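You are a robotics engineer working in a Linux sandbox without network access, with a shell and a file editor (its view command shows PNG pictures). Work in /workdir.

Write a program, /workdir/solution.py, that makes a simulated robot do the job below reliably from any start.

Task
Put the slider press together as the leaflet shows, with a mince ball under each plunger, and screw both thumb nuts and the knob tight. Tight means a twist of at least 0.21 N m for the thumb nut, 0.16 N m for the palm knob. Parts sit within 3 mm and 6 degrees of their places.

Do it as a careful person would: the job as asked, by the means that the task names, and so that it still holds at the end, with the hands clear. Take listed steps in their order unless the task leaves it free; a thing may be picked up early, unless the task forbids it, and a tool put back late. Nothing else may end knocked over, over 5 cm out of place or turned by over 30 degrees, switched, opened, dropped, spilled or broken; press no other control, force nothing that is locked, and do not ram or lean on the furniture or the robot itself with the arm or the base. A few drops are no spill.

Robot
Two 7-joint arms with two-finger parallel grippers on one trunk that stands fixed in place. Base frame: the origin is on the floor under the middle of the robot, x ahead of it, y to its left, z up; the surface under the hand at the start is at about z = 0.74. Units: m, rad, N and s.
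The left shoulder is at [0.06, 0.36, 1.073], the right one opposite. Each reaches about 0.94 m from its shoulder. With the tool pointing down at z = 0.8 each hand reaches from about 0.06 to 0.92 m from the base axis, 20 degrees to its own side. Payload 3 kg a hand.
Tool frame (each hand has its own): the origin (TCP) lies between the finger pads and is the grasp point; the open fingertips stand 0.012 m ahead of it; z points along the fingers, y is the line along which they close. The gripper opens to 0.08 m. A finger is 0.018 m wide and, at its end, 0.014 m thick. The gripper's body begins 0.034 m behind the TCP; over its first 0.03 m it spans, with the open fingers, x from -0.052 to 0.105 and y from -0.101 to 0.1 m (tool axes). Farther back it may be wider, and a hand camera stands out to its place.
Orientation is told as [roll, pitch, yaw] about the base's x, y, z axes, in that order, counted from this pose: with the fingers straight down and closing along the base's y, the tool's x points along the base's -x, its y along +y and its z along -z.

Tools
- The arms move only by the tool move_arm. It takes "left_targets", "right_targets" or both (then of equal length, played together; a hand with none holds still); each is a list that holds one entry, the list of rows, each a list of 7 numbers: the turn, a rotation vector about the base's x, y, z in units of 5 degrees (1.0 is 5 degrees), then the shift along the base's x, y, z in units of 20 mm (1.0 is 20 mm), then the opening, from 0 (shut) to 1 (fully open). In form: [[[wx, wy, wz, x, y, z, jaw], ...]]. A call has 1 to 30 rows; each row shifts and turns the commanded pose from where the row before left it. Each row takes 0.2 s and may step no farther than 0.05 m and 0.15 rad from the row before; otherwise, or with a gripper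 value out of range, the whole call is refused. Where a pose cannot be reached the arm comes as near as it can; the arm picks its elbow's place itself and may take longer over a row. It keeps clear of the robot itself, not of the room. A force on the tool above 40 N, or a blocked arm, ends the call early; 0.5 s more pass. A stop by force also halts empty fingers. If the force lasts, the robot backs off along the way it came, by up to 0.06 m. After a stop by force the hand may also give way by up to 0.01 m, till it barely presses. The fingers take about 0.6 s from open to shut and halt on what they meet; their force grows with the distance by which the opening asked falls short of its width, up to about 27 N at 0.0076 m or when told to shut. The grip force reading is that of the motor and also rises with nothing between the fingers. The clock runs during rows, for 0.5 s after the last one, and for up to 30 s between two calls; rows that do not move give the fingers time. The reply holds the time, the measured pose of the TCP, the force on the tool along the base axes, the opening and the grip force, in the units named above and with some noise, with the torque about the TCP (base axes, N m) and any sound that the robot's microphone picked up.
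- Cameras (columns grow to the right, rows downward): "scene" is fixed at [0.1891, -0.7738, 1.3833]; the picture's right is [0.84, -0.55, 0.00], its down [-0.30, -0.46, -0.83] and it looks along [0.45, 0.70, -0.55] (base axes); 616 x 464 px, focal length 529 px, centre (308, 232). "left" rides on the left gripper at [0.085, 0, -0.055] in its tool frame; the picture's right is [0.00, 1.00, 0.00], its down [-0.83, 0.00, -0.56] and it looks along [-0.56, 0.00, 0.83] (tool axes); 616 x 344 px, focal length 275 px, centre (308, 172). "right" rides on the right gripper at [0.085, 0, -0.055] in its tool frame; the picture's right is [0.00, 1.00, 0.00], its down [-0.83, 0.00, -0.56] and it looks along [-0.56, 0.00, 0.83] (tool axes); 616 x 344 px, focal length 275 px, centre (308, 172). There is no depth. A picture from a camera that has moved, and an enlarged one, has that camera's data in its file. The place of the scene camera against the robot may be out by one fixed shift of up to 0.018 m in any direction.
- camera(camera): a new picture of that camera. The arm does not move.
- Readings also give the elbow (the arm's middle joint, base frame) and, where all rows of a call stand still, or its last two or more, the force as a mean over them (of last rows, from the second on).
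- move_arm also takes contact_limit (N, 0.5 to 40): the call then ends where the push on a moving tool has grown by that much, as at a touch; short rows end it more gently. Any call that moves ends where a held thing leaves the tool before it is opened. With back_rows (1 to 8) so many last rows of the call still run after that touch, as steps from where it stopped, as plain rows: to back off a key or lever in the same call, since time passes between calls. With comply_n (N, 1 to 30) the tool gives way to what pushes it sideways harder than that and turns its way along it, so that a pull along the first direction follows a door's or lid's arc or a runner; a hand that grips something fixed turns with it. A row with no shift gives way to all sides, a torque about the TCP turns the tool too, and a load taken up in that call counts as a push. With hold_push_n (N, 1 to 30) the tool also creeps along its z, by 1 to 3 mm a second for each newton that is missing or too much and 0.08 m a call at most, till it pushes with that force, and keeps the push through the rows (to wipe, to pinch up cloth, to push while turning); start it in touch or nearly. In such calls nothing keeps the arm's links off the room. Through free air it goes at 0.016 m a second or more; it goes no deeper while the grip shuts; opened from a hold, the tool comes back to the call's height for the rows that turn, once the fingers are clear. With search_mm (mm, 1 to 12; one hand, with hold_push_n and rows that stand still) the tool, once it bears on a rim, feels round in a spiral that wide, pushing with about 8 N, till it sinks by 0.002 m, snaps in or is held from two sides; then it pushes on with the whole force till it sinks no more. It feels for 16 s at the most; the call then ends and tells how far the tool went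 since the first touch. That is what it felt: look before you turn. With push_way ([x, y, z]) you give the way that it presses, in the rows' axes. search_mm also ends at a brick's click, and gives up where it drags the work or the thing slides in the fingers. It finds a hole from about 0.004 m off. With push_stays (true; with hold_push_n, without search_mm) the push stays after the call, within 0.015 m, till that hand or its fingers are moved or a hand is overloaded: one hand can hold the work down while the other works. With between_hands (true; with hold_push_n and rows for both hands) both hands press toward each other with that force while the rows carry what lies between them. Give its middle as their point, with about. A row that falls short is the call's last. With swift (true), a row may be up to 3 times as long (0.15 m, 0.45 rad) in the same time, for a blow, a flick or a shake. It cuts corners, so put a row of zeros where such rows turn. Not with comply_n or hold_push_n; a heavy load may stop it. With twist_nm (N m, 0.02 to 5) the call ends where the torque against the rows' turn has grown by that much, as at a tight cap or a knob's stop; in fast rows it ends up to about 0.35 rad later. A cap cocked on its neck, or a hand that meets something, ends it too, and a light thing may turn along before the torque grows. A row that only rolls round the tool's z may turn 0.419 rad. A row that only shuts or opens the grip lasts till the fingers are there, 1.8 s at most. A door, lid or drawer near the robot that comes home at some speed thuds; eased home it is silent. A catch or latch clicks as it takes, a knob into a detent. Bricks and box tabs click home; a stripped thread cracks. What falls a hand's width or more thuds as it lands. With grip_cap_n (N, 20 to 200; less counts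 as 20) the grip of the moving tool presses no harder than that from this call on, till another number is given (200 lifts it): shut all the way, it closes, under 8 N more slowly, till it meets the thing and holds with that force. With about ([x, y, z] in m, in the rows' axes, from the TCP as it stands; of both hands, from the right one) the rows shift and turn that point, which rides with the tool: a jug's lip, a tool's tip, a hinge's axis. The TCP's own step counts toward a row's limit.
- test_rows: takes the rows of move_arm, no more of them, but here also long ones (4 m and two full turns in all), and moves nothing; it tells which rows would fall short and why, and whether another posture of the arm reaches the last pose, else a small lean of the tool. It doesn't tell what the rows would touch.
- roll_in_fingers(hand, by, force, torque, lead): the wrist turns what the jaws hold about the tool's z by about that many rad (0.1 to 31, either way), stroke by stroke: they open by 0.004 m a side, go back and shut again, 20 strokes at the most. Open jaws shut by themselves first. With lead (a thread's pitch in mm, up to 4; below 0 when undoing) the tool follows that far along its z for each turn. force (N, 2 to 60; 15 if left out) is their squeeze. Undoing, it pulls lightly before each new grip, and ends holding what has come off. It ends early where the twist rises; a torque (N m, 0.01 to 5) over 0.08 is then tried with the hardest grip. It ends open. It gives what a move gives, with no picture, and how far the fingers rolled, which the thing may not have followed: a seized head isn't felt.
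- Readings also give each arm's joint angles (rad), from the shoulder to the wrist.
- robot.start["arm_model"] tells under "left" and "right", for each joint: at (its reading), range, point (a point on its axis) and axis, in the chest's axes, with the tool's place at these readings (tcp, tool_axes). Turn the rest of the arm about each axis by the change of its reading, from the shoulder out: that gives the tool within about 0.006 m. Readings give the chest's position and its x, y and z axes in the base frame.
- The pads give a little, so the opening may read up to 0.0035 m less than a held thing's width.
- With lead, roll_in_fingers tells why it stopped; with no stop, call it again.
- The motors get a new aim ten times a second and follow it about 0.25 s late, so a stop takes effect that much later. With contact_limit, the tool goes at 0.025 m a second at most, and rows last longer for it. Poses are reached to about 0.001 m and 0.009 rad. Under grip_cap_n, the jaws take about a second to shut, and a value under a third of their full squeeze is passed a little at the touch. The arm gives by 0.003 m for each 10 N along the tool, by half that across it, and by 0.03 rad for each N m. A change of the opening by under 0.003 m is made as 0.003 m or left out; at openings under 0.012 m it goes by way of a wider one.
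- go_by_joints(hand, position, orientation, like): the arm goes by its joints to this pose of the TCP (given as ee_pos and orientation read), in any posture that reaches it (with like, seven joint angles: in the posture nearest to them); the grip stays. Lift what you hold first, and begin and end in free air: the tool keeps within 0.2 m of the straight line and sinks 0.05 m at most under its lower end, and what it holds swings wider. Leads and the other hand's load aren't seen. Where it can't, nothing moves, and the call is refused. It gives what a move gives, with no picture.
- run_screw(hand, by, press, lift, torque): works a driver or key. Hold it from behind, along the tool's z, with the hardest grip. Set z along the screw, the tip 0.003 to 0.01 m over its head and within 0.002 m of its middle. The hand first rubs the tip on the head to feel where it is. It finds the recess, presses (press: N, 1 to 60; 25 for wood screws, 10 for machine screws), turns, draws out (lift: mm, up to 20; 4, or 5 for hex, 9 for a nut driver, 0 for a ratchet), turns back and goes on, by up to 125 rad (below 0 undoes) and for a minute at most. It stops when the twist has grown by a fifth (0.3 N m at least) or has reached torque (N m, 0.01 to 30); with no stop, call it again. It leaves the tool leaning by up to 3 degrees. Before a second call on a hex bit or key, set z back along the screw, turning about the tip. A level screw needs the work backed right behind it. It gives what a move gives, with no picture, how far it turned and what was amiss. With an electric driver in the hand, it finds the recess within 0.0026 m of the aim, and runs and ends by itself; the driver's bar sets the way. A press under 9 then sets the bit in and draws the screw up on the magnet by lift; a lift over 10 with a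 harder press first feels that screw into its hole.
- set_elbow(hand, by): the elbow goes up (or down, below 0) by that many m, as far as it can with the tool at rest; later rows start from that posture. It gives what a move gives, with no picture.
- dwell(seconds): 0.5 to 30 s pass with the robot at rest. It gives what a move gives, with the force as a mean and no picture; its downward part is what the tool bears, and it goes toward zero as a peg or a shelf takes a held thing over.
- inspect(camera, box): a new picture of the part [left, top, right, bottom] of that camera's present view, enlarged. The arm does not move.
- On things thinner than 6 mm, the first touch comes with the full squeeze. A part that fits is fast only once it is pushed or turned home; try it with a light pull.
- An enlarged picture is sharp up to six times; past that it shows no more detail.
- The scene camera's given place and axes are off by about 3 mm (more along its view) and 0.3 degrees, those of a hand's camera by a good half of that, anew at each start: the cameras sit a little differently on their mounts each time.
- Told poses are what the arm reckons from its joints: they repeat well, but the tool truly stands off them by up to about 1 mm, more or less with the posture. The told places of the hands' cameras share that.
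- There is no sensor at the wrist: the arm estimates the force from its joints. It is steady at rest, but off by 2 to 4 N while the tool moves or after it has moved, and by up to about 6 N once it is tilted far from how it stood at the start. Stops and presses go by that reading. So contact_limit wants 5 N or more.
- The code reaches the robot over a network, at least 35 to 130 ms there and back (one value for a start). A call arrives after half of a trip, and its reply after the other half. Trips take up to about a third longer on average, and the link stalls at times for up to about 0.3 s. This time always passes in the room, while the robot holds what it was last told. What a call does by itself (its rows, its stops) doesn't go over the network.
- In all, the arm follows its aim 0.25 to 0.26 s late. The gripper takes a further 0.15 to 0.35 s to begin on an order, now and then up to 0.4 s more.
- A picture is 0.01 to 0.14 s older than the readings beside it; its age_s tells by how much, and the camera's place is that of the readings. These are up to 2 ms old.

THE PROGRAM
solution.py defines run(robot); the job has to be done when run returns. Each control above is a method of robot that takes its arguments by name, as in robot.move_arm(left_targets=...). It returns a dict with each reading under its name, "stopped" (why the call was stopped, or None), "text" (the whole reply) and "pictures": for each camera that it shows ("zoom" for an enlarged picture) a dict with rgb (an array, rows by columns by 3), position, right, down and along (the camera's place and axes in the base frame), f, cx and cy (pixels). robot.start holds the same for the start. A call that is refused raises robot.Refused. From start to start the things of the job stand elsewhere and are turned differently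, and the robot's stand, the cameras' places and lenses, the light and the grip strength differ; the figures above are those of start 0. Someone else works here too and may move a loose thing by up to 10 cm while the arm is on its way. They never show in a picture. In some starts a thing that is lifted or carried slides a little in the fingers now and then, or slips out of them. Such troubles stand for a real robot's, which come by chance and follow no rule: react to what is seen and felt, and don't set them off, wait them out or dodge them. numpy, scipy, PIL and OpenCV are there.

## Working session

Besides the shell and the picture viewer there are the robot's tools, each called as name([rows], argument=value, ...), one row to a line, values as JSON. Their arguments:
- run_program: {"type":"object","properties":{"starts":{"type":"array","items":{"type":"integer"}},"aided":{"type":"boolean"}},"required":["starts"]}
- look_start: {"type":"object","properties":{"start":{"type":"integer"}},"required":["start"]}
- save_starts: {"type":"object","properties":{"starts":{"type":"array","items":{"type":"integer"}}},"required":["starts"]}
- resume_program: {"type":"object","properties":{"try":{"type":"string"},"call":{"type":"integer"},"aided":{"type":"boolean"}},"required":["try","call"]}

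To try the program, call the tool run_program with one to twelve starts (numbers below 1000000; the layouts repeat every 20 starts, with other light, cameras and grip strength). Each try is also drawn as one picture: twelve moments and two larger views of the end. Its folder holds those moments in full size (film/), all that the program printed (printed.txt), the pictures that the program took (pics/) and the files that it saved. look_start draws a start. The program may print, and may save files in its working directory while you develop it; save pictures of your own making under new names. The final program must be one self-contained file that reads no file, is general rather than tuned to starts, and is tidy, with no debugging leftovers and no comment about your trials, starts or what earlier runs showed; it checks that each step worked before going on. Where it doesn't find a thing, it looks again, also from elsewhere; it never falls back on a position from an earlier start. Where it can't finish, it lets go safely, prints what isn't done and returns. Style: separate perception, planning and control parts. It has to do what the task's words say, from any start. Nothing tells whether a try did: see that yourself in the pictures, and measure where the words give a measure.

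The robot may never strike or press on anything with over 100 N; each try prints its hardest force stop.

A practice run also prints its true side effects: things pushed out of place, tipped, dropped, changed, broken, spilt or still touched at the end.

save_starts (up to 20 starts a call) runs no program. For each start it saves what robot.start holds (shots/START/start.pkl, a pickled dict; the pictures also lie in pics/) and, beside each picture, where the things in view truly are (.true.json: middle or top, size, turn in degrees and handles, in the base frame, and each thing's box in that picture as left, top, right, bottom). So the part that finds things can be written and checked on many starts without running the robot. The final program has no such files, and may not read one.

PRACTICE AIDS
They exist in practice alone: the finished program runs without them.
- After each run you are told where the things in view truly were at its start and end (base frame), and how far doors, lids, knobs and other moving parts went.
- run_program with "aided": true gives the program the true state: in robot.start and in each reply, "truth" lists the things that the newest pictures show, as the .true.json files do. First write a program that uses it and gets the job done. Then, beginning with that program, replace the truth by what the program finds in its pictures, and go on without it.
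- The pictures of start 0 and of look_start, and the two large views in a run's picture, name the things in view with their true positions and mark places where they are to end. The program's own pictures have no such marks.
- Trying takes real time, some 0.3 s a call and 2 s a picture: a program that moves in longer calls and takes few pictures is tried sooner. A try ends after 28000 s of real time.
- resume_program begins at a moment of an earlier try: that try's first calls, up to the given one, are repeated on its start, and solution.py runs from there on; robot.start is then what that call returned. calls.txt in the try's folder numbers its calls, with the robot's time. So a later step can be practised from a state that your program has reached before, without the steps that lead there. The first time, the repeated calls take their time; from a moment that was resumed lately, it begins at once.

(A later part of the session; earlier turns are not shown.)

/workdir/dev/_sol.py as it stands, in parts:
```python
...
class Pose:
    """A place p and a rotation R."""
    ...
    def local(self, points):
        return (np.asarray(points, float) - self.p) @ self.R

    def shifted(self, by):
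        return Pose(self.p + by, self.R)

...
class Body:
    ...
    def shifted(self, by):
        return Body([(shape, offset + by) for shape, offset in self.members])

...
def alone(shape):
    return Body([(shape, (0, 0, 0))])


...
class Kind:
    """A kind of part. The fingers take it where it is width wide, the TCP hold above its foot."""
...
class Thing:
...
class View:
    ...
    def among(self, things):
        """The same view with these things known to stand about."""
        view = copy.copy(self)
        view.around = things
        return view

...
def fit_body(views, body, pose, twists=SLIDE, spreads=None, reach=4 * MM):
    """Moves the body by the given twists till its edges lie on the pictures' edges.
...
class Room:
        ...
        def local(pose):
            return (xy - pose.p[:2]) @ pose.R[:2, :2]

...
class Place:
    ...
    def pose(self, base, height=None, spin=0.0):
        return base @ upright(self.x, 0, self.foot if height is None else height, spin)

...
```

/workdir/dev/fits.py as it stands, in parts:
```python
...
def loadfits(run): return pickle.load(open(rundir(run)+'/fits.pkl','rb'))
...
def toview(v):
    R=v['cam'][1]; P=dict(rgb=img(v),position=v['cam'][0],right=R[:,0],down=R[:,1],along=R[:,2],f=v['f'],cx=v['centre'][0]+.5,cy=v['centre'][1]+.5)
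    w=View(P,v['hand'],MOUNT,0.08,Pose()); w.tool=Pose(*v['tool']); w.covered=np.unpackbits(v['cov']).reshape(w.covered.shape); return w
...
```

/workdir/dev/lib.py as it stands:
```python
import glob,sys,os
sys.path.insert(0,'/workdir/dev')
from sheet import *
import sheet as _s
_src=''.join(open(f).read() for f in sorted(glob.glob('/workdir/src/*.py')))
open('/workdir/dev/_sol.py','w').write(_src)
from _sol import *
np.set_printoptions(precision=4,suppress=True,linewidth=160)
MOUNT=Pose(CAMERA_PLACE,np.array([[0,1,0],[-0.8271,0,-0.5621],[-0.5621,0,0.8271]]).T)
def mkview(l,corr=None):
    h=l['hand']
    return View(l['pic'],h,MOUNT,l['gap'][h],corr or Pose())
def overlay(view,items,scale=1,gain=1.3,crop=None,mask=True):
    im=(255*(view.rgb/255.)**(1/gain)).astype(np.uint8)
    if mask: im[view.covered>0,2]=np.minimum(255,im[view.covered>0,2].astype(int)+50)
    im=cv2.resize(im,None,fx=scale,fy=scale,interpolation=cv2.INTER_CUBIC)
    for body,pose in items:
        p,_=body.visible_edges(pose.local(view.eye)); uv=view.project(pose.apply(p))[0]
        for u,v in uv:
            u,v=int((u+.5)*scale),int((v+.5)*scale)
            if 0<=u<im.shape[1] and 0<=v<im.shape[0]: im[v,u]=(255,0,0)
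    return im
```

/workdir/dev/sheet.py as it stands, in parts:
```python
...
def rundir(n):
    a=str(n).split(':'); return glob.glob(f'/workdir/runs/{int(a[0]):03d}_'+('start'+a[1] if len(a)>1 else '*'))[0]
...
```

```bash
cd /workdir; cat src/20_shapes.py; cat dev/trace.py; cat dev/ev.sh dev/tr.sh
```

```text
# ======================================================================================
# Models: shapes that can tell where their edges show, from the leaflet's parts
# ======================================================================================

EDGE_STEP = 1.2 * MM
CLOUD_STEP = 7 * MM
SKIN = 0.2 * MM


def line_edge(a, b, step=EDGE_STEP):
    a, b = np.asarray(a, float), np.asarray(b, float)
    count = max(2, int(np.linalg.norm(b - a) / step))
    share = (np.arange(count)[:, None] + 0.5) / count
    return a + share * (b - a), np.tile(unit(b - a), (count, 1))


def circle_edge(radius, z, centre=(0.0, 0.0), step=EDGE_STEP, least=24):
    angle = np.linspace(0, 2 * np.pi, max(least, int(2 * np.pi * radius / step)), endpoint=False)
    c, s = np.cos(angle), np.sin(angle)
    return (np.stack([centre[0] + radius * c, centre[1] + radius * s, z + 0 * c], 1),
            np.stack([-s, c, 0 * c], 1))


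def joined(edges):
    edges = list(edges) + [(np.zeros((0, 3)), np.zeros((0, 3)))]
    return np.vstack([e[0] for e in edges]), np.vstack([e[1] for e in edges])


class Lathe:
    """A turned part. Its outline runs (radius, height) in mm, up the outside and down the bore.

    creases lists the outline's corners that show as circles, smooth those that are rounded off.
    """
    CELL = 0.1 * MM

    def __init__(self, outline, creases=(), smooth=(), rim=True):
        self.outline = np.array(outline, float) * MM
        self.creases = [self.outline[i] for i in creases]
        self.radius, self.height = self.outline.max(0)
        self.rim = rim
        both_sides = np.vstack([self.outline, self.outline[::-1] * [-1, 1]])
        self.pad = int(self.radius / self.CELL) + 4
        section = np.zeros((int(self.height / self.CELL) + 8, 2 * self.pad), np.uint8)
        for half in np.split(both_sides, 2):
            cv2.fillPoly(section, [np.round(half / self.CELL + [self.pad, 4]).astype(np.int32)], 1)
        self.section = cv2.erode(section, np.ones((5, 5), np.uint8))[:, self.pad:] > 0
        self.samples, self.normals = self._sample_outline(smooth)

    def _sample_outline(self, smooth):
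        """Points of the outline with their normals' angles: along its sides and round its corners."""
        sides = np.diff(self.outline, axis=0)
        angles = np.arctan2(-sides[:, 0], sides[:, 1])
        samples = []
        for i, (start, side) in enumerate(zip(self.outline, sides)):
            count = max(2, int(np.linalg.norm(side) / (0.15 * MM)))
            samples += [(*(start + side * (k + 0.5) / count), angles[i]) for k in range(count)]
            if i and i in smooth:
                samples += [(*start, angle) for angle in np.arange(angles[i - 1], angles[i], 0.25 * DEG)]
        samples = np.array([s for s in samples if np.cos(s[2]) > 0.01])
        return samples[:, :2], np.stack([np.cos(samples[:, 2]), np.sin(samples[:, 2])], 1)

    def contains(self, points):
        column = np.round(np.hypot(points[..., 0], points[..., 1]) / self.CELL).astype(int)
        row = np.round(points[..., 2] / self.CELL).astype(int) + 4
        rows, columns = self.section.shape
        return self.section[np.clip(row, 0, rows - 1), np.clip(column, 0, columns - 1)]

    def bounds(self):
        return np.array([[-self.radius, -self.radius, 0], [self.radius, self.radius, self.height]])

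    def cloud(self):
        lengths = np.concatenate([[0], np.cumsum(np.linalg.norm(np.diff(self.outline, axis=0), axis=1))])
        corners = np.unique(np.round(lengths / (3 * MM)), return_index=True)[1]
        stations = np.concatenate([lengths[corners], np.arange(CLOUD_STEP / 2, lengths[-1], CLOUD_STEP)])
        levels = np.stack([np.interp(stations, lengths, column) for column in self.outline.T], 1)
        return np.vstack([circle_edge(r, z, step=CLOUD_STEP, least=10)[0] for r, z in levels])

    def edges(self, eye):
        circles = [circle_edge(r, z) for r, z in self.creases]
        return joined(circles + ([self._rim(eye)] if self.rim else []))

    def _rim(self, eye):
        """Where the eye's rays graze the surface."""
        (r, z), (nr, nz) = self.samples.T, self.normals.T
        cosine = (r + nz / nr * (z - eye[2])) / max(np.hypot(eye[0], eye[1]), 1e-6)
        keep = np.tile(np.abs(cosine) < 1, 2)
        half = np.arccos(np.clip(cosine, -1, 1))
        angle = (np.arctan2(eye[1], eye[0]) + np.concatenate([half, -half]))[keep]
        r, z, nr, nz = (np.tile(v, 2)[keep] for v in (r, z, nr, nz))
        points = np.stack([r * np.cos(angle), r * np.sin(angle), z], 1)
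        normals = np.stack([nr * np.cos(angle), nr * np.sin(angle), nz], 1)
        spread = np.unique(np.round(points / EDGE_STEP), axis=0, return_index=True)[1]
        return points[spread], unit(np.cross(normals, points - eye))[spread]


class Slab:
    """A flat block (sizes in mm) with holes along its middle line; its top face's edges show."""

    def __init__(self, length, width, height, holes=(), hole_radius=0.0):
        self.half = np.array([length, width]) * MM / 2
        self.height = height * MM
        self.holes = [x * MM for x in holes]
        self.hole_radius = hole_radius * MM

    def contains(self, points):
        inside = np.all(np.abs(points[..., :2]) < self.half - SKIN, -1)
        return inside & (points[..., 2] > SKIN) & (points[..., 2] < self.height - SKIN)

    def bounds(self):
        return np.array([[*-self.half, 0], [*self.half, self.height]])

    def cloud(self):
        x, y = (np.linspace(-h, h, int(2 * h / CLOUD_STEP) + 2) for h in self.half)
        return np.array([[a, b, self.height] for a in x for b in y])

    def edges(self, eye):
        corners = [[*(self.half * s), self.height] for s in ((1, 1), (-1, 1), (-1, -1), (1, -1))]
        return joined([line_edge(corners[i - 1], corners[i], 2.5 * EDGE_STEP) for i in range(4)]
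                      + [circle_edge(self.hole_radius, self.height, (x, 0), EDGE_STEP / 2)
                         for x in self.holes])


class Coil:
    """A wire (sizes in mm) wound round the z axis; rise gives its height after so many turns."""

    def __init__(self, radius, wire, rise):
        turns, heights = np.array(rise, float).T
        angle = np.arange(0, turns[-1], 1.5 * EDGE_STEP / (2 * np.pi * radius * MM)) * 2 * np.pi
        self.line = np.stack([radius * np.cos(angle), radius * np.sin(angle),
                              np.interp(angle / (2 * np.pi), turns, heights)], 1) * MM
        self.tangents = unit(np.gradient(self.line, axis=0))
        self.wire = wire * MM / 2
        self.envelope = rod(radius + wire / 2, heights[-1] + wire / 2)

    def contains(self, points):
        return self.envelope.contains(points)

    def bounds(self):
        return self.envelope.bounds()

    def cloud(self):
        return self.envelope.cloud()

    def edges(self, eye):
        rays = unit(self.line - eye)
        beside = self.wire * unit(np.cross(self.tangents, rays))
        points, tangents = joined((self.line + side * beside, self.tangents) for side in (1, -1))
        rays = unit(points - eye)
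        reach = rays @ (self.line - eye).T
        miss = np.sum((self.line - eye) ** 2, 1) - reach ** 2
        ahead = reach < np.linalg.norm(points - eye, axis=1, keepdims=True) - 2 * self.wire
        seen = ~np.any(ahead & (miss < (1.1 * self.wire) ** 2), 1)
        return points[seen], tangents[seen]


def box_corners(bounds):
    return np.array([[x, y, z] for x in bounds[:, 0] for y in bounds[:, 1] for z in bounds[:, 2]])


def ray_meets(shape, points, eye):
    """Which of the rays from the points to the eye pass through the shape (all in its frame)."""
    low, high = shape.bounds()
    way = unit(eye - points)
    way = np.where(np.abs(way) < 1e-9, 1e-9, way)
    a, b = (low - points) / way, (high - points) / way
    near, far = np.maximum(np.minimum(a, b).max(1), 0), np.maximum(a, b).min(1)
    crossing = np.flatnonzero(far > near)
    meets = np.zeros(len(points), bool)
    if len(crossing):
        along = np.linspace(near[crossing], far[crossing], 48, axis=1)
        probes = points[crossing, None] + along[..., None] * way[crossing, None]
        meets[crossing] = shape.contains(probes).any(1)
    return meets


class Body:
    """Shapes fixed to one another, each at its offset."""

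    def __init__(self, members):
        self.members = [(shape, np.array(offset, float)) for shape, offset in members]

    def shifted(self, by):
        return Body([(shape, offset + by) for shape, offset in self.members])

    @cached_property
    def cloud(self):
        """Points all over the surface, for keeping clear of it."""
        return np.vstack([shape.cloud() + offset for shape, offset in self.members])

    def hides(self, points, eye, own_edges=False):
        """Which points the body hides. A coil sorts out its own edges, and hides all else."""
        hidden = np.zeros(len(points), bool)
        for shape, offset in self.members:
            if not (own_edges and isinstance(shape, Coil)):
                hidden |= ray_meets(shape, points - offset, eye - offset)
        return hidden

    def visible_edges(self, eye):
        found = [(shape.edges(eye - offset), offset) for shape, offset in self.members]
        points, tangents = joined((p + offset, t) for (p, t), offset in found)
        seen = ~self.hides(points, eye, own_edges=True)
        return points[seen], tangents[seen]


def alone(shape):
    return Body([(shape, (0, 0, 0))])


def rod(radius, height):
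    return Lathe([(0, 0), (radius, 0), (radius, height - 0.8), (radius - 0.8, height), (0, height)], creases=(2, 3))



# ---- dev tracing (not part of the final program) ----
import pickle, traceback, re, time
np.set_printoptions(precision=1, suppress=True, linewidth=200)
_T = dict(n=0, clock=0, views=[], fits=[], truth={}, surveys=[])
_log = open('trace.txt', 'w')
def T(*a): print('[%d %.0f]' % (_T['n'], _T['clock']), *a, file=_log, flush=True)
def _mm(v): return np.asarray(v) / MM
def _sh(t): return t.kind.name.split()[-1]
_call = Link.call
def _spy_call(self, name, **k):
    r = _call(self, name, **k); _T['n'] += 1; _T['clock'] = r.get('clock', _T['clock'])
    _T['text'] = ' | '.join(l for l in r['text'].split('\n') if not re.match(r'(left|right)_|chest|clock|stopped', l))[:300]
    if r.get('truth'): _T['truth'] = r['truth']
    if 'left_elbow' in r: _T['ey'] = max(_T.get('ey', 0), r['left_elbow'][1])
    h = k.get('hand') or ('left' if 'left_targets' in k else 'right')
    heard = [l for l in r['text'].split('\n') if l.startswith('heard')]
    why = re.sub(r'; the commanded pose.*', '', r.get('stopped') or '').replace('the force on the tool changed by as much as was asked', 'TOUCH')
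    if name == 'move_arm' and (why or heard or 'contact_limit' in k or (len(k[h + '_targets'][0]) == 1 and not any(k[h + '_targets'][0][0][:6]))) or name in ('roll_in_fingers', 'dwell', 'set_elbow'):
        T('   ', name[:4], h[0], _mm(r[h + '_ee_pos']) - [0, 0, 740], 'F', np.array(r[h + '_ft_force']), 'Tz%.2f' % r[h + '_ft_torque'][2], 'gap%.1f gf%.0f' % (r[h + '_finger_gap'] / MM, r[h + '_grasp_force']), why, *heard,
          *[l for l in r['text'].split('\n') if l.startswith(('fingers', 'strokes'))])
    if name == 'test_rows' and 'every row is in reach' not in r['text']: T('    TEST', r['text'][:400].replace('\n', ' | '))
    return r
Link.call = _spy_call
_fb = fit_body
def fit_body(views, body, pose, *a, **k):
    f = _fb(views, body, pose, *a, **k); f.dbg = (views, body, pose); return f
def _note(tag, f, name, pose=None):
    if not _T.get('on') or not f.dbg[0]: return
    views, body, start = f.dbg; pose = pose or f.pose; Rt = views[-1].tool.R
    T('    fit#%d' % len(_T['fits']), tag, name, 'sup%.2f n%d' % (f.support, f.count), 'd', _mm((pose.p - start.p) @ Rt), 'rot', rotvec_of(shortest_turn(start.axis, pose.axis) if 'spring' in name else pose.R @ start.R.T) @ Rt / DEG)
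    _T['fits'].append(dict(name=tag + ' ' + name, call=_T['n'], start=(start.p, start.R), end=(pose.p, pose.R), views=[_keep(v) for v in views],
                           pts=[(lambda p: p[v.unhidden(p)])(pose.apply(body.visible_edges(pose.local(v.eye))[0])).astype(np.float32) for v in views]))
def replace(o, _r=replace, **k):
    n = _r(o, **k)
    if hasattr(o, 'dbg'): n.dbg = o.dbg
    return n
_fp, _fh, _fl = fit_part, fit_held, fit_landmark
def fit_part(v, t, *a, **k): f = _fp(v, t, *a, **k); _note('part', f, _sh(t)); return f
def fit_held(v, kind, *a, **k): f = _fh(v, kind, *a, **k); _note('held', f, kind.name.split()[-1], v.tool @ f.pose); return f
def fit_landmark(*a, **k): f = _fl(*a, **k); _note('mark', f, ''); return f
def _pack(v): return dict(jpg=cv2.imencode('.jpg', v.rgb, [cv2.IMWRITE_JPEG_QUALITY, 95])[1], cam=(v.camera.p, v.camera.R), f=v.f, centre=v.centre, tool=(v.tool.p, v.tool.R), hand=v.hand, cov=np.packbits(v.covered), call=_T['n'])
def _keep(v):
    for i, (r, _) in enumerate(_T['views']):
        if r is v.rgb: return i
    _T['views'].append((v.rgb, _pack(v)))
    return len(_T['views']) - 1
def _wrap(cls, name, before=None, after=None):
    old = getattr(cls, name) if cls else globals()[name]
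    def new(*a, **k):
        if before: before(*a, **k)
        r = old(*a, **k)
        if after: after(r, *a, **k)
        return r
    setattr(cls, name, new) if cls else globals().update({name: new})
def _sv(s, arms, room, done, *a, **k):
    _T['on'] = True
    miss = {q.name.split()[-1]: n - sum(t.kind is q for t in s.loose + s.fitted()) for q, n in PARTS.items()}
    T('SURVEY base', _mm(s.base.p), '%.1f' % (s.base.yaw / DEG), 'missing', {a: b for a, b in miss.items() if b}, [(_sh(t), _mm(t.middle), round(t.pose.tilt / DEG)) for t in s.loose if t.pose.tilt > .1])
    _T['surveys'].append(dict(views=[_pack(v) for v in _T['sweep']], truth=_T['sweep_truth'], done=[(p.kind.name, p.x) for p in done], loose=[(t.kind.name, t.pose.p, t.pose.R) for t in s.loose], base=(s.base.p, s.base.R)))
_wrap(None, 'survey', lambda *a, **k: _T.update(on=False, sweep_truth=[]), _sv)
_wrap(None, 'sweep', None, lambda r, *a, **k: _T.update(sweep=r))
_wrap(Arm, 'glance', None, lambda r, *a: _T.get('on') or _T['sweep_truth'].extend(_T['truth']))
def _true(name, p):
    c = [t for t in _T['truth'] if t['name'].split()[-1] == name.split()[-1]]
    if not c: return ''
    t = min(c, key=lambda t: np.linalg.norm(t['centre'] - p)); return 'true-%s tilt%s' % (_mm(t['centre'] - p), t['tilt'])
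_wrap(Handler, 'take', lambda h, w: T('TAKE', _sh(w.thing), w.reach.hand, _mm(w.pose.p), 'yaw%.0f lean%.0f' % (tool_yaw(w.grasp) / DEG, lean_of(w.grasp) / DEG)))
_wrap(Handler, 'insert', lambda h, arm, p: T('INSERT', _sh(p), p.x))
_wrap(Handler, 'put_down', lambda h, arm, p: T('PUTDOWN', _sh(arm.load), p and _mm(p.p)))
_wrap(Handler, 'seated', None, lambda r, h, arm, p, t: T('    SEATED' if r else '    ASTRAY', _sh(p), _mm(h.scene.base.local(t.middle) - [p.x, 0, p.foot + p.kind.height / 2]), 'tilt%.1f' % (t.pose.tilt / DEG), _true(p.kind.name, Thing(p.kind, p.pose(h.scene.base)).middle)))
_wrap(Arm, 'arrived', None, lambda r, a, end, stopped: r or stopped or T('    SHORT', a.hand, _mm(a.reckoned.p - end.p), 'q', np.array(a.reading('joint angles')), _T['text']))
_wrap(Load, 'follow', None, lambda r, l, f: r and T('    SLID', _mm(l.grip.p), 'tilt%.1f' % (180 - l.grip.tilt / DEG)))
_wrap(Arm, 'line_up', lambda *a, **k: _T.update(n0=_T['n']), lambda r, a, pose, **k: T('    lineup', _T['n'] - _T['n0'], _mm(a.tool.p - pose.p), rotvec_of(a.tool.R @ pose.R.T) / DEG, 'yaw%.0f' % (tool_yaw(pose) / DEG)))
_wrap(Arm, 'feel_down', lambda a, *x, **k: _T.update(p0=a.tool.p), lambda r, a, *x, **k: T('    feel short%.1f drift' % (r / MM), _mm(a.tool.p - _T['p0'])))
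_wrap(Arm, 'twist_down', None, lambda r, a, *x, **k: T('    twist short%.1f' % (r / MM)))
_init = Mishap.__init__
def _mis(self, *a): T('MISHAP', *a); _init(self, *a)
Mishap.__init__ = _mis
_run = run
def run(robot):
    try: _run(robot)
    except Exception: T(traceback.format_exc()); print('CRASH', traceback.format_exc()[-300:])
    finally:
        T('END elbow', _T.get('ey')); pickle.dump(dict(views=[v for _, v in _T['views']], fits=_T['fits'], surveys=_T['surveys']), open('fits.pkl', 'wb'))
#!/bin/bash
# events of all starts of a run
for d in /workdir/runs/$1_start*; do echo "== $(basename $d)"; grep -E "left the tool|SLID|thud|MISHAP|ASTRAY|TAKE|PUTDOWN|SHORT|passed its limit|Traceback" $d/trace.txt | sed 's/stopped in //; s/  */ /g; s/F \[[^]]*\] Tz[-0-9.]* //' | cut -c1-${3:-150} | awk '/TAKE/{t=$0;next}{if(t!=""){print t;t=""} print}' | head -${2:-14}; done
#!/bin/bash
# usage: tr.sh RUN from to  : trace lines between call numbers
awk -F'[][ ]' -v a=$2 -v b=$3 '$2>=a && $2<=b' /workdir/runs/$1/trace.txt | sed 's/stopped in //; s/  */ /g' | cut -c1-${4:-170}
```

```bash
cd /workdir; for s in 8 17; do echo == $s; grep -nE "TAKE (bush|nut|knob|bar)|MISHAP|SURVEY" runs/021_start$s/trace.txt | cut -c1-130 | head -30; done
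```

```text
== 8
3:[43 60] SURVEY base [ 584.6 -113.8  740. ] -87.5 missing {} []
140:[221 308] MISHAP the right arm did not get where it was sent
148:[251 346] SURVEY base [ 583.4 -114.6  739.6] -88.1 missing {} []
276:[432 585] TAKE bar right [ 443.6 -125.8  740. ] yaw83 lean0
296:[456 614] TAKE bush left [378.8 372.9 740. ] yaw-0 lean0
315:[482 652] TAKE bush right [ 366.  -145.9  740. ] yaw38 lean0
359:[542 740] MISHAP the guide bush does not go into its place
368:[573 780] SURVEY base [ 582.7 -115.   738.9] -88.0 missing {} []
369:[573 780] TAKE bush right [ 527.2 -310.9  740. ] yaw82 lean0
413:[632 870] MISHAP the guide bush does not go into its place
422:[663 908] SURVEY base [ 582.9 -114.9  739.2] -87.9 missing {} []
423:[663 908] TAKE bush right [ 590.4 -329.4  740. ] yaw60 lean0
470:[723 1000] MISHAP the guide bush does not go into its place
477:[752 1036] SURVEY base [ 583.1 -114.5  739.8] -88.0 missing {} []
478:[752 1036] TAKE bush right [ 591.  -329.9  740. ] yaw120 lean0
487:[761 1052] MISHAP there is no room to fit the guide bush
497:[793 1094] SURVEY base [ 582.9 -114.9  739.8] -87.9 missing {} []
498:[793 1094] TAKE bush right [ 590.1 -329.4  740. ] yaw60 lean0
507:[802 1109] MISHAP there is no room to fit the guide bush
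== 17
3:[43 66] SURVEY base [457.3 -22.5 740. ] -90.1 missing {} []
77:[143 195] TAKE bar left [340.4  78.  740. ] yaw-99 lean0
219:[340 467] MISHAP the plunger is not where it was
222:[362 496] SURVEY base [457.3 -22.7 738.7] -90.1 missing {} []
297:[469 660] TAKE bar left [312.  170.5 740. ] yaw-99 lean0
316:[493 693] TAKE bush left [420.7 193.1 740. ] yaw-30 lean0
334:[516 729] TAKE bush right [244.2 -53.9 740. ] yaw60 lean0
376:[579 827] MISHAP the guide bush does not go into its place
383:[608 870] SURVEY base [457.1 -22.9 738.8] -90.0 missing {} []
384:[608 870] TAKE bush right [ 549.3 -151.1  740. ] yaw150 lean0
425:[665 969] MISHAP the guide bush does not go into its place
433:[695 1009] SURVEY base [457.4 -22.7 739. ] -90.1 missing {} []
434:[695 1009] TAKE bush right [ 369.7 -150.7  740. ] yaw22 lean0
469:[747 1091] TAKE nut left [590.2  74.8 740. ] yaw-45 lean0
492:[777 1308] TAKE nut right [250.8 157.1 740. ] yaw68 lean0
514:[809 1524] TAKE knob right [ 281.4 -369.6  740. ] yaw142 lean30
531:[831 1557] MISHAP the right arm did not get where it was sent
534:[853 1590] MISHAP the base was not found
536:[873 1621] MISHAP the base was not found
540:[895 1658] MISHAP the base was not found
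542:[915 1689] MISHAP the base was not found
```

```bash
cd /workdir; dev/tr.sh 021_start8 432 545 150; dev/tr.sh 021_start8 200 222
```

```text
[432 585] fit#101 mark sup0.60 n302 d [0.4 0.8 0. ] rot [ 0. -0. 0.2]
[432 585] TAKE bar right [ 443.6 -125.8 740. ] yaw83 lean0
[435 590] fit#102 part bar sup0.63 n332 d [-0.8 0.8 0.1] rot [0. 0. 0.1]
[437 594] move r [ 444.2 -125.3 14.8] F [2.4 0.5 0. ] Tz-0.03 gap50.4 gf0 
[437 594] feel short0.3 drift [ 0.1 0.7 -29.5]
[438 594] fit#103 part bar sup0.65 n474 d [-0.3 0.1 0.5] rot [0. 0. 0.1]
[440 597] lineup 2 [-0. -0.2 -1.2] [ 0.2 -0.1 0.1] yaw83
[441 598] move r [ 442.7 -124.2 13. ] F [ 4. 0. -0.4] Tz-0.10 gap35.8 gf23 
[442 598] fit#104 held bar sup0.50 n114 d [0.5 1.1 0.8] rot [-0. -0. -0.3]
[442 598] fit#105 held bar sup0.49 n114 d [-0. 0. -0.] rot [-0. -0. -0.]
[443 600] INSERT bar 0
[446 603] fit#106 held bar sup0.44 n114 d [-0.3 -0.1 -0.4] rot [ 0. -0. -0.1]
[448 606] lineup 2 [-0.1 0.1 5.3] [0.1 0. 0. ] yaw92
[449 608] move r [ 583.9 -112.6 146.9] F [ 1.1 0.7 -3.2] Tz-0.13 gap35.8 gf24 
[449 608] feel short-0.7 drift [ 0.3 0.1 -29.5]
[452 611] lineup 3 [-0.2 -0.3 2.6] [0.1 0. 0. ] yaw92
[453 612] move r [ 583.5 -113. 130.1] F [ 0.7 -0.9 -4.3] Tz-0.17 gap35.8 gf23 
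[453 612] feel short0.5 drift [ 0. 0.1 -4.1]
[454 613] move r [ 584. -112.8 130. ] F [ 0.1 -0.9 -2. ] Tz-0.13 gap43.9 gf0 
[456 614] fit#107 part bar sup0.64 n280 d [ 0.7 -0.1 -0.8] rot [ 0.3 -0. 0.3]
[456 614] SEATED bar [0.7 0. 0.8] tilt0.3 true-[-0.3 0.4 7. ] tilt0
[456 614] TAKE bush left [378.8 372.9 740. ] yaw-0 lean0
[458 621] set_ r [ 379.9 -500.6 358.4] F [ 2.9 -0.1 -1.5] Tz-0.15 gap43.9 gf0 
[461 624] fit#108 part bush sup0.78 n266 d [ 0.5 -0.3 1. ] rot [0. 0. 0.]
[463 627] move l [378.4 374.1 24.5] F [-0.1 0.6 1.1] Tz0.08 gap41.9 gf0 
[463 627] feel short0.5 drift [ 0.5 -0.1 -20.9]
[464 627] fit#109 part bush sup0.80 n546 d [-0. -0. 0.] rot [0. 0. 0.]
[465 630] move l [378.3 374.1 24.5] F [-0.3 0.5 0.9] Tz0.08 gap26.6 gf23 
[466 630] fit#110 held bush sup0.82 n182 d [ 0. -0.3 0. ] rot [-0.2 0. -0. ]
[466 630] fit#111 held bush sup0.82 n182 d [-0. 0. 0.] rot [-0.1 0. -0. ]
[467 631] INSERT bush -0.135
[472 637] fit#112 mark sup0.56 n176 d [ 0.7 -3.1 0.7] rot [0. 0. 0.]
[473 637] fit#113 held bush sup0.77 n182 d [0. 0.1 0. ] rot [-0.2 -0. -0. ]
[476 641] lineup 3 [0.2 0.1 4.7] [ 0.1 -0.3 -0.1] yaw-28
[477 644] move l [577.3 21.2 147.5] F [ 0.4 -0.8 -1.7] Tz0.01 gap26.6 gf22 row 10 (left hand): TOUCH
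[477 644] feel short6.7 drift [ -0.3 0.2 -38.5]
[479 650] twist short1.7
[480 651] move l [576.5 21. 142.3] F [-0.5 -3.4 3.3] Tz0.03 gap36.5 gf0 
[482 652] fit#114 part bush sup0.79 n225 d [-0.8 0.7 -0.8] rot [-0.8 -1.2 0. ]
[482 652] SEATED bush [-0.2 0.7 0.8] tilt1.4 true-[0.8 1.9 2.6] tilt0
[482 652] TAKE bush right [ 366. -145.9 740. ] yaw38 lean0
[486 661] fit#115 part bush sup0.82 n266 d [1.6 0.4 0.2] rot [0. 0. 0.]
[488 664] move r [ 364.8 -146.6 24.8] F [1.8 0.9 0. ] Tz-0.27 gap40.9 gf0 
[488 664] feel short-0.0 drift [ 0.3 -0.3 -19.9]
[489 664] fit#116 part bush sup0.79 n551 d [-0.3 -0. 0.4] rot [0. 0. 0.]
[490 666] move r [ 364.9 -146.4 24.8] F [ 1.8 0.5 -0.6] Tz-0.19 gap27.2 gf23 
[491 666] fit#117 held bush sup0.79 n188 d [0. 0.2 0. ] rot [-0.1 0. -0. ]
[491 666] fit#118 held bush sup0.80 n189 d [-0. 0.1 -0. ] rot [-0.1 0. 0. ]
[492 668] INSERT bush 0.135
[497 672] fit#119 mark sup0.55 n176 d [-3.6 1.2 -0.2] rot [0. 0. 0.]
[498 672] fit#120 held bush sup0.82 n187 d [0. 0. 0.] rot [-0.3 -0. -0. ]
[499 675] lineup 1 [0.1 0. 7.4] [0.2 0.2 0.1] yaw9
[500 677] move r [ 588.7 -249.4 154.9] F [0.1 1.3 0.3] Tz-0.14 gap27.2 gf23 row 9 (right hand): TOUCH
[500 677] feel short13.0 drift [ 0.2 -0.3 -34.9]
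[501 680] twist short13.2
[507 685] fit#121 mark sup0.60 n176 d [ 0.2 -0.2 -0.4] rot [0. 0. 0.]
[508 685] fit#122 held bush sup0.76 n187 d [-0.1 -0.1 -0.2] rot [ 0. -0. 0.]
[511 690] lineup 3 [-0.1 -0.4 1.7] [ 0.1 -0.1 -0. ] yaw9
[512 692] move r [ 588.5 -249.1 154.7] F [1.6 0.6 0.8] Tz-0.19 gap27.0 gf23 row 8 (right hand): TOUCH
[512 692] feel short13.0 drift [ 0.3 0.3 -29.2]
[513 695] twist short12.9
[515 697] fit#123 held bush sup0.70 n184 d [-0.2 -0.1 -0.3] rot [-0.2 -0. 0. ]
[519 701] lineup 4 [-0.2 0. -0.1] [-0.1 0.3 0. ] yaw9
[520 704] move r [ 588.8 -249.7 154.5] F [ 3.1 0.7 -0.1] Tz-0.20 gap27.0 gf23 row 8 (right hand): TOUCH
[520 704] feel short12.3 drift [ -0.5 -0.3 -28.1]
[521 707] twist short12.4
[523 708] fit#124 held bush sup0.75 n183 d [-0.3 -0.1 -0.4] rot [0. 0. 0.]
[524 710] lineup 1 [-0.4 0.1 6.6] [ 0.4 -0. 0.3] yaw9
[525 713] move r [ 587.4 -249.4 154.3] F [2.2 0.6 0.6] Tz-0.10 gap26.8 gf23 row 9 (right hand): TOUCH
[525 713] feel short12.1 drift [ 0.7 0. -35. ]
[526 716] twist short12.0
[528 717] fit#125 held bush sup0.42 n187 d [ 0.2 -0.3 0.2] rot [ 0.2 0. -0. ]
[528 717] fit#126 held bush sup0.82 n183 d [-1.8 -0. -0.9] rot [ 0. -6.1 -0. ]
[528 717] SLID [-2.3 0.6 24.5] tilt6.4
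[529 717] fit#127 held bush sup0.84 n182 d [ 0. -0. 0.] rot [ 0. 0. -0.]
[533 723] lineup 4 [ 0.1 -0.4 0.2] [0.4 0.1 0.3] yaw9
[534 725] move r [ 589.1 -248.7 154. ] F [1.2 1. 0.6] Tz-0.10 gap26.8 gf23 row 8 (right hand): TOUCH
[534 725] feel short12.6 drift [ -0.1 -0.1 -28.1]
[535 728] twist short12.4
[537 730] fit#128 held bush sup0.77 n181 d [-0.2 -0.1 -0.3] rot [-0. -0. 0.]
[539 732] lineup 2 [-0.2 0.4 4.6] [0. 0.4 0.3] yaw9
[540 735] move r [ 589. -249.9 153.7] F [2. 1.3 0.1] Tz-0.19 gap26.6 gf23 row 9 (right hand): TOUCH
[540 735] feel short12.2 drift [ 0.2 0.3 -32.9]
[541 738] twist short12.4
[542 740] MISHAP the guide bush does not go into its place
[543 741] PUTDOWN bush [ 530. -310. 740.]
[200 282] INSERT ball 0.0
[203 287] set_ r [ 583. -113.9 173.1] F [ 3.5 0.7 -2.2] Tz-0.24 gap38.0 gf18 
[206 289] fit#47 mark sup0.70 n880 d [ 1.3 1. -0.5] rot [0. 0. 0.]
[207 289] fit#48 held ball sup0.53 n113 d [0. 0.3 0. ] rot [ 0. -0. 0.]
[208 291] lineup 1 [-0.2 -0.3 8.1] [-0.1 0.1 -0.2] yaw24
[209 293] move r [ 581.8 -114.4 98. ] F [2.6 1. 1. ] Tz-0.16 gap38.0 gf19 
[209 293] feel short0.0 drift [ 0.3 -0.3 -24.1]
[210 294] move r [ 581.8 -114.4 98. ] F [2.8 1.3 1. ] Tz-0.16 gap49.0 gf0 
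[212 296] SEATED ball [ 0. 0. -0.] tilt0.0 true-[-0.1 0.8 -0.1] tilt0
[212 296] TAKE ball right [ 475. -411.2 745. ] yaw-7 lean0
[215 302] fit#49 part ball sup0.41 n168 d [-3. 0.5 -0. ] rot [0. 0. 0.]
[217 306] move r [ 477.9 -410.5 32.1] F [1.5 0.5 1. ] Tz-0.18 gap54.9 gf0 
[217 306] feel short-0.2 drift [ 0.7 0.3 -34.2]
[218 306] fit#50 part ball sup0.46 n334 d [-0.1 0.1 0.1] rot [0. 0. 0.]
[219 307] move r [ 477.8 -410.6 32.2] F [1.5 0.5 0.9] Tz-0.18 gap39.4 gf14 
[220 307] fit#51 held ball sup0.50 n113 d [0.4 1.2 0.6] rot [-0. -0. 0.]
[221 308] move r [ 477.5 -410.6 34.2] F [ 1.7 1.2 -1.1] Tz-0.36 gap38.0 gf19 row 1 (right hand): the held thing left the tool
[221 308] MISHAP the right arm did not get where it was sent
[222 310] PUTDOWN ball [ 490. -290. 740.]
```

```bash
cd /workdir; dev/tr.sh 021_start17 469 580 150; dev/tr.sh 021_start17 805 855
```

```text
[469 660] fit#104 mark sup0.70 n324 d [ 0.5 -1.6 -0.1] rot [-0. 0. 0.1]
[469 660] TAKE bar left [312. 170.5 740. ] yaw-99 lean0
[472 666] fit#105 part bar sup0.77 n328 d [ 0. -0.8 1.3] rot [-0. -0. -0.1]
[474 670] move l [313.2 170.5 13.1] F [-0.4 0.5 -0.8] Tz0.06 gap50.3 gf0 
[474 670] feel short-0.1 drift [ 0.6 -0.7 -33.1]
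[475 670] fit#106 part bar sup0.68 n481 d [-0.1 -0.2 0.1] rot [-0. -0. -0.2]
[476 673] move l [312.8 170.4 13.2] F [0.7 1.8 1.3] Tz0.12 gap35.9 gf44 
[477 673] fit#107 held bar sup0.85 n123 d [ 0.1 -1.3 0.2] rot [-0.3 0. 0.2]
[477 673] fit#108 held bar sup0.85 n122 d [-0. 0. -0.] rot [-0.1 -0. -0. ]
[478 675] INSERT bar 0
[481 678] fit#109 held bar sup0.76 n122 d [-0. 0.1 -0.1] rot [ 0.3 0. -0.3]
[485 683] lineup 4 [-0.1 -0.1 1.6] [-0.1 0.4 0.1] yaw-90
[486 685] move l [459.8 -24.5 148.3] F [-1. 0.8 -4.4] Tz0.13 gap35.9 gf42 
[486 685] feel short0.5 drift [ 0.1 0.2 -24.6]
[489 688] lineup 3 [0.1 0.4 3.9] [-0.1 0.4 0.1] yaw-90
[490 690] move l [459.6 -25.1 129.6] F [ 1.9 1.8 -5.2] Tz-0.04 gap35.9 gf43 
[490 690] feel short-0.2 drift [-0.3 -0.9 -6.1]
[491 691] move l [459.2 -24.9 129.5] F [ 2.7 2.1 -2.5] Tz0.05 gap43.9 gf0 
[493 693] fit#110 part bar sup0.72 n295 d [-2.6 0.9 -1.1] rot [-0.9 -0.1 -0.1]
[493 693] SEATED bar [2.6 0.8 1. ] tilt0.9 true-[2.7 0.9 8. ] tilt0
[493 693] TAKE bush left [420.7 193.1 740. ] yaw-30 lean0
[496 699] fit#111 part bush sup0.80 n265 d [ 0. -0.8 0.5] rot [0. 0. 0.]
[498 702] move l [422.2 192.5 24.6] F [-0.2 1.8 0. ] Tz-0.12 gap40.8 gf0 
[498 702] feel short-0.1 drift [ 0.7 -0.2 -20.8]
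[499 702] fit#112 part bush sup0.76 n549 d [-0.4 -0.1 0.6] rot [0. 0. 0.]
[500 704] move l [422.1 192.5 24.7] F [-0.2 1.7 0.1] Tz-0.09 gap26.5 gf43 
[501 704] fit#113 held bush sup0.81 n186 d [ 0. -1.1 0. ] rot [-0.4 0. -0. ]
[501 704] fit#114 held bush sup0.81 n186 d [-0. 0. -0.] rot [-0.1 0. 0. ]
[502 706] INSERT bush -0.135
[507 711] fit#115 mark sup0.69 n176 d [ 0.5 -1. -0.4] rot [0. 0. 0.]
[508 711] fit#116 held bush sup0.83 n186 d [ 0. -0.1 -0. ] rot [0.2 0. 0. ]
[509 714] lineup 1 [-0.2 -0.4 8.1] [ 0.1 0.1 -0.1] yaw-82
[510 717] move l [458.1 112.5 151.9] F [ 1.7 1.4 -1.6] Tz0.02 gap26.5 gf43 row 10 (left hand): TOUCH
[510 717] feel short10.3 drift [ 0.1 0.1 -38.3]
[513 726] twist short1.1
[514 728] move l [457.7 113.1 142.6] F [ 0.9 2.4 -0.3] Tz-0.06 gap36.4 gf0 
[516 729] fit#117 part bush sup0.81 n223 d [ 0.1 0.6 -1.6] rot [-0.4 -1.6 -0. ]
[516 729] SEATED bush [-0.5 0.5 1.6] tilt1.7 true-[2.4 1.6 2.6] tilt0
[516 729] TAKE bush right [244.2 -53.9 740. ] yaw60 lean0
[520 741] set_ r [244.6 -53.2 76.9] F [0.6 0.4 0.5] Tz-0.07 gap41.7 gf0 
[521 741] fit#118 part bush sup0.84 n264 d [ 0.1 -0.4 0.5] rot [0. 0. 0.]
[523 745] move r [244.8 -54. 25.6] F [-0.2 -0.8 2.4] Tz0.02 gap41.7 gf0 
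[523 745] feel short0.8 drift [ 0.2 -0.2 -19.6]
[524 745] fit#119 part bush sup0.86 n552 d [ 0.2 0.1 -0.3] rot [0. 0. 0.]
[525 748] move r [244.9 -54. 25.2] F [ 0.7 -0.4 1.4] Tz0.06 gap26.9 gf43 
[526 748] fit#120 held bush sup0.87 n191 d [-0. 0.1 -0. ] rot [ 0.3 -0. 0. ]
[526 748] fit#121 held bush sup0.87 n191 d [-0. -0. -0.] rot [ 0.1 0. -0. ]
[527 750] INSERT bush 0.135
[532 755] fit#122 mark sup0.59 n176 d [-2.7 0.6 -0.3] rot [0. 0. 0.]
[533 755] fit#123 held bush sup0.90 n191 d [ 0. -0. 0.] rot [-0.2 0. -0. ]
[536 760] lineup 3 [-0.3 0.2 4. ] [ 0. -0.1 -0.1] yaw22
[537 762] move r [ 458. -156.6 155. ] F [ 1.3 -0.4 1.9] Tz-0.12 gap26.9 gf43 row 8 (right hand): TOUCH
[537 762] feel short13.6 drift [ -0.1 -0.1 -30.9]
[538 765] twist short13.4
[544 771] fit#124 mark sup0.62 n176 d [ 0.1 -0. -0.2] rot [0. 0. 0.]
[545 771] fit#125 held bush sup0.90 n191 d [-0. -0.1 -0. ] rot [-0.1 0. -0. ]
[546 773] lineup 1 [-0.2 0.4 7.1] [0. 0.2 0.4] yaw22
[547 776] move r [ 457.8 -156.9 154.8] F [ 0.1 -0.6 2.1] Tz-0.06 gap26.9 gf43 row 9 (right hand): TOUCH
[547 776] feel short13.4 drift [ 0.2 0. -34.2]
[548 779] twist short13.6
[550 781] fit#126 held bush sup0.88 n189 d [-0.1 -0.1 -0.1] rot [-0.1 -0. -0. ]
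[555 786] lineup 5 [ 0.7 0.8 -0.6] [-0.3 -0.1 0.2] yaw22
[556 789] move r [ 458.7 -156.8 154.9] F [ 0.7 -0.2 2.4] Tz0.12 gap26.9 gf43 row 7 (right hand): TOUCH
[556 789] feel short13.0 drift [ -1.3 -0.7 -26.9]
[557 792] twist short13.1
[559 794] fit#127 held bush sup0.83 n190 d [-0.1 -0. -0.1] rot [-0.1 0. -0. ]
[564 799] lineup 5 [-0.5 0.8 -1.2] [0. 0.2 0.2] yaw22
[565 802] move r [ 457.2 -156.9 154.7] F [ 0. -0.3 1.1] Tz0.01 gap26.9 gf44 row 7 (right hand): TOUCH
[565 802] feel short12.8 drift [ 1.1 -0.5 -26.5]
[566 805] twist short12.9
[568 807] fit#128 held bush sup0.88 n190 d [-0.2 -0. -0.2] rot [-0.1 0. -0. ]
[569 808] lineup 1 [0.1 0.4 7. ] [-0.3 0.1 0. ] yaw22
[570 811] move r [ 457.7 -156.3 154.5] F [ 1. -1.4 2.3] Tz0.03 gap26.9 gf43 row 9 (right hand): TOUCH
[570 811] feel short13.1 drift [ -0.1 -0.9 -34.4]
[571 814] twist short13.0
[573 816] fit#129 held bush sup0.88 n188 d [-0.2 -0. -0.2] rot [-0.2 0. -0. ]
[576 820] lineup 3 [-0.4 -0.2 3.5] [-0.1 0.3 -0.3] yaw22
[577 822] move r [ 458. -157.6 154.6] F [ 0.5 -1.4 2.1] Tz-0.04 gap26.9 gf43 row 8 (right hand): TOUCH
[577 822] feel short13.0 drift [ 0.5 0.7 -31. ]
[578 826] twist short13.1
[579 827] MISHAP the guide bush does not go into its place
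[580 828] PUTDOWN bush [ 550. -150. 740.]
[805 1418] roll r [ 457.3 -156.7 160.6] F [0.1 0.4 0.9] Tz0.08 gap47.6 gf0 fingers rolled: 17.453 strokes: 7
[806 1484] roll r [ 456.9 -157. 156.8] F [-0.1 -1.7 1.3] Tz-0.09 gap47.6 gf0 fingers rolled: 15.708 strokes: 6
[807 1521] roll r [ 456.6 -157. 155.6] F [ 0. -0.5 0.8] Tz0.08 gap47.8 gf0 the twist at the wrist rose to the torque asked for fingers rolled: 4.538 strokes: 4
[808 1523] move r [ 456.6 -157. 155.6] F [-0.1 -0.5 0.6] Tz0.07 gap39.8 gf0 
[809 1524] SEATED nut [ 0. -0. -0.] tilt0.0 
[809 1524] TAKE knob right [ 281.4 -369.6 740. ] yaw142 lean30
[812 1529] fit#169 part knob sup0.92 n215 d [-0.4 0.1 1.7] rot [0. 0. 0.]
[814 1533] move r [ 281. -368.7 33.8] F [ 0.3 -0.2 3.1] Tz0.05 gap57.8 gf0 
[814 1533] feel short0.0 drift [ 0.3 0.8 -29.7]
[815 1533] fit#170 part knob sup0.78 n397 d [-0.1 -0.3 -0.4] rot [0. 0. 0.]
[816 1536] move r [ 281. -368.7 33.7] F [0. 0.4 2.2] Tz0.11 gap42.2 gf43 
[817 1536] fit#171 held knob sup0.88 n132 d [-0.1 0.1 -0.1] rot [-0.7 -0. -0. ]
[817 1536] fit#172 held knob sup0.86 n129 d [0. 0. 0.] rot [-0.1 0. -0. ]
[818 1537] INSERT knob 0
[823 1545] fit#173 mark sup0.65 n338 d [ 1.5 0.4 -1.1] rot [0. 0. 0.]
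[824 1545] fit#174 held knob sup0.88 n132 d [ 0. -0.2 0. ] rot [ 0.4 -0. 0. ]
[826 1548] lineup 2 [0. 0.1 6.2] [ 0.2 -0.2 0.1] yaw37
[827 1550] move r [457. -22. 170.9] F [ 0.9 -1.4 0.5] Tz0.23 gap42.2 gf43 row 4 (right hand): TOUCH
[827 1550] feel short1.8 drift [ 0.3 -0.2 -13.4]
[828 1553] move r [476.4 -46.9 172.2] F [-6.4 1.4 -1.8] Tz0.03 gap41.8 gf42 row 8 (right hand): the force on the tool passed its limit at 56 N (the readings are from afte
[828 1553] twist short3.2
[831 1557] move r [438.1 5. 196.7] F [-0.3 0.1 1.3] Tz0.02 gap0.0 gf34 row 4 (right hand): the held thing left the tool
[831 1557] MISHAP the right arm did not get where it was sent
[832 1558] move r [437.7 5.2 196.9] F [-0.5 -0.2 0.5] Tz-0.02 gap58.1 gf0 
[850 1586] set_ r [ 687.7 -438.5 351.3] F [ 0.3 -0.1 0.7] Tz-0.04 gap80.1 gf0 
[853 1590] MISHAP the base was not found
```

```bash
cd /workdir; cat dev/fits.py; python3 dev/fits.py 21:17 "[110,115,117,122]" 3 0.6
```

```text
from lib import *
def loadfits(run): return pickle.load(open(rundir(run)+'/fits.pkl','rb'))
def img(v): return cv2.imdecode(v['jpg'],1)
def toview(v):
    R=v['cam'][1]; P=dict(rgb=img(v),position=v['cam'][0],right=R[:,0],down=R[:,1],along=R[:,2],f=v['f'],cx=v['centre'][0]+.5,cy=v['centre'][1]+.5)
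    w=View(P,v['hand'],MOUNT,0.08,Pose()); w.tool=Pose(*v['tool']); w.covered=np.unpackbits(v['cov']).reshape(w.covered.shape); return w
if __name__=='__main__':
    D=loadfits(sys.argv[1]); ims=[];tags=[]
    for i in eval(sys.argv[2]):
        f=D['fits'][i]
        for vi,pts in list(zip(f['views'],f['pts']))[-int(sys.argv[5]) if len(sys.argv)>5 else 0:]:
            w=toview(D['views'][vi]); im=(255*(w.rgb/255.)**(1/1.3)).astype(np.uint8)
            uv=w.project(pts)[0]
            for u,v in uv[w.shows(uv)]: cv2.circle(im,(int(round(u)),int(round(v))),1,(255,0,0),-1)
            ims.append(im); tags.append(f"#{i} {f['name']}")
    sheet(ims,int(sys.argv[3]) if len(sys.argv)>3 else 3,float(sys.argv[4]) if len(sys.argv)>4 else .7,tags=tags)
```

View /workdir/v/a.png

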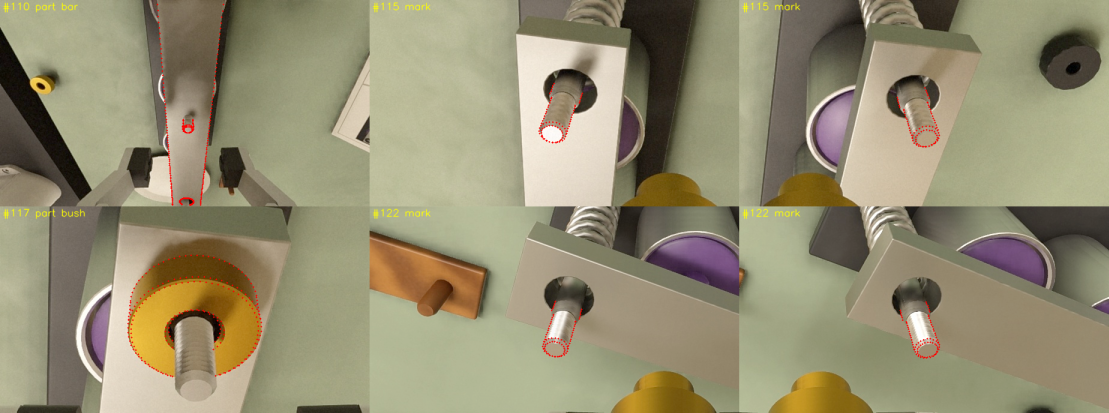

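```bash
cd /workdir; cat > dev/h1.py <<'E'
from fits import *
import re
for s in (4,5,8,9,17,19):
    D=loadfits(f'21:{s}'); tr=open(rundir(f'21:{s}')+'/trace.txt').read().split('\n')
    cur=None
    for i,l in enumerate(tr):
        m=re.search(r'INSERT (\w+) (\S+)',l)
        if m: cur=(m[1],float(m[2]))
        m=re.search(r'fit#(\d+) mark',l)
        if m and cur and cur[0]=='bush':
            f=D['fits'][int(m[1])]; views=[toview(D['views'][v]) for v in f['views']]
            base=Pose(*f['end'])
            post=Thing(Kind('p',alone(POST),0.1),base@Pose([cur[1],0,BASE_TOP]))
            views=[v.among([post]) for v in views]
            st=base@Pose([cur[1],0,BAR_FOOT])
            body=BAR.body.shifted([-cur[1],0,0])
            fit=fit_body(views,body,st,np.eye(6)[[0,1,2,5]],[.05,.05,1*MM,1*DEG],5*MM)
            nxt=[re.search(r'short(\S+)',x)[1] for x in tr[i:i+12] if 'short' in x][:2]
            print(s,m[1],cur[1],'hole off',np.round(st.local(fit.pose.p)/MM,1),'yaw%.2f'%((fit.pose.yaw-st.yaw)/DEG),'sup%.2f'%fit.support,fit.count,nxt)
E
cd dev; python3 h1.py
```

```text
4 125 -0.135 hole off [-0.5  0.4  0.1] yaw-0.19 sup0.90 274 ['9.9', '0.8']
4 132 0.135 hole off [-0.1  2.4 -0. ] yaw0.50 sup0.85 283 ['12.2', '0.5']
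5 115 -0.135 hole off [-1.  -0.8  0.3] yaw0.31 sup0.81 310 ['7.8', '0.7']
5 122 0.135 hole off [-0.6  3.5  0.1] yaw0.66 sup0.82 292 ['12.0', '11.9']
5 124 0.135 hole off [-0.5  3.2 -0.5] yaw0.55 sup0.80 293 ['11.9', '-0.3']
8 112 -0.135 hole off [-0.5  1.9 -0.5] yaw0.22 sup0.87 301 ['6.7', '1.7']
8 119 0.135 hole off [-0.5 -3.9  0.1] yaw-0.54 sup0.79 278 ['13.0', '13.2']
8 121 0.135 hole off [-0.5 -3.9  0.2] yaw-0.53 sup0.80 279 ['13.0', '12.9']
8 135 0.135 hole off [-0.5 -3.1 -0.1] yaw-0.77 sup0.80 286 ['13.4', '12.9']
8 137 0.135 hole off [-0.5 -3.1 -0.3] yaw-0.80 sup0.78 287 ['12.9', '12.6']
8 151 0.135 hole off [-0.4 -2.7 -0.6] yaw-0.66 sup0.84 264 ['12.4', '12.3']
8 153 0.135 hole off [-0.4 -2.8 -0.7] yaw-0.67 sup0.84 265 ['11.9', '11.8']
9 115 -0.135 hole off [-0.2  0.3  0.5] yaw-0.48 sup0.71 273 ['8.7', '2.5']
9 122 0.135 hole off [-0.5  1.5 -1.2] yaw0.71 sup0.84 303 ['6.0', '-0.1']
17 115 -0.135 hole off [ 1.6  1.1 -0.1] yaw0.15 sup0.81 275 ['10.3', '1.1']
17 122 0.135 hole off [ 0.7 -3.6  0.2] yaw-0.63 sup0.81 297 ['13.6', '13.4']
17 124 0.135 hole off [ 0.6 -3.5  0.1] yaw-0.68 sup0.79 304 ['13.4', '13.6']
17 136 0.135 hole off [ 0.9 -3.4  0.1] yaw-0.65 sup0.91 263 ['13.4', '13.4']
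17 138 0.135 hole off [ 0.9 -3.4 -0.2] yaw-0.60 sup0.88 264 ['13.6', '13.4']
17 150 0.135 hole off [ 1.2 -3.  -0.2] yaw-0.60 sup0.87 268 ['13.2', '13.2']
17 152 0.135 hole off [ 1.  -2.9  0.2] yaw-0.60 sup0.87 266 ['13.1', '13.0']
19 139 -0.135 hole off [ 0.9 -0.3  0.2] yaw-0.23 sup0.84 283 ['7.4', '0.7']
19 146 0.135 hole off [ 0.  -2.2 -0.2] yaw-0.34 sup0.82 312 ['11.9', '11.7']
19 148 0.135 hole off [-0.  -2.2  0.1] yaw-0.30 sup0.81 307 ['12.0', '0.4']
```

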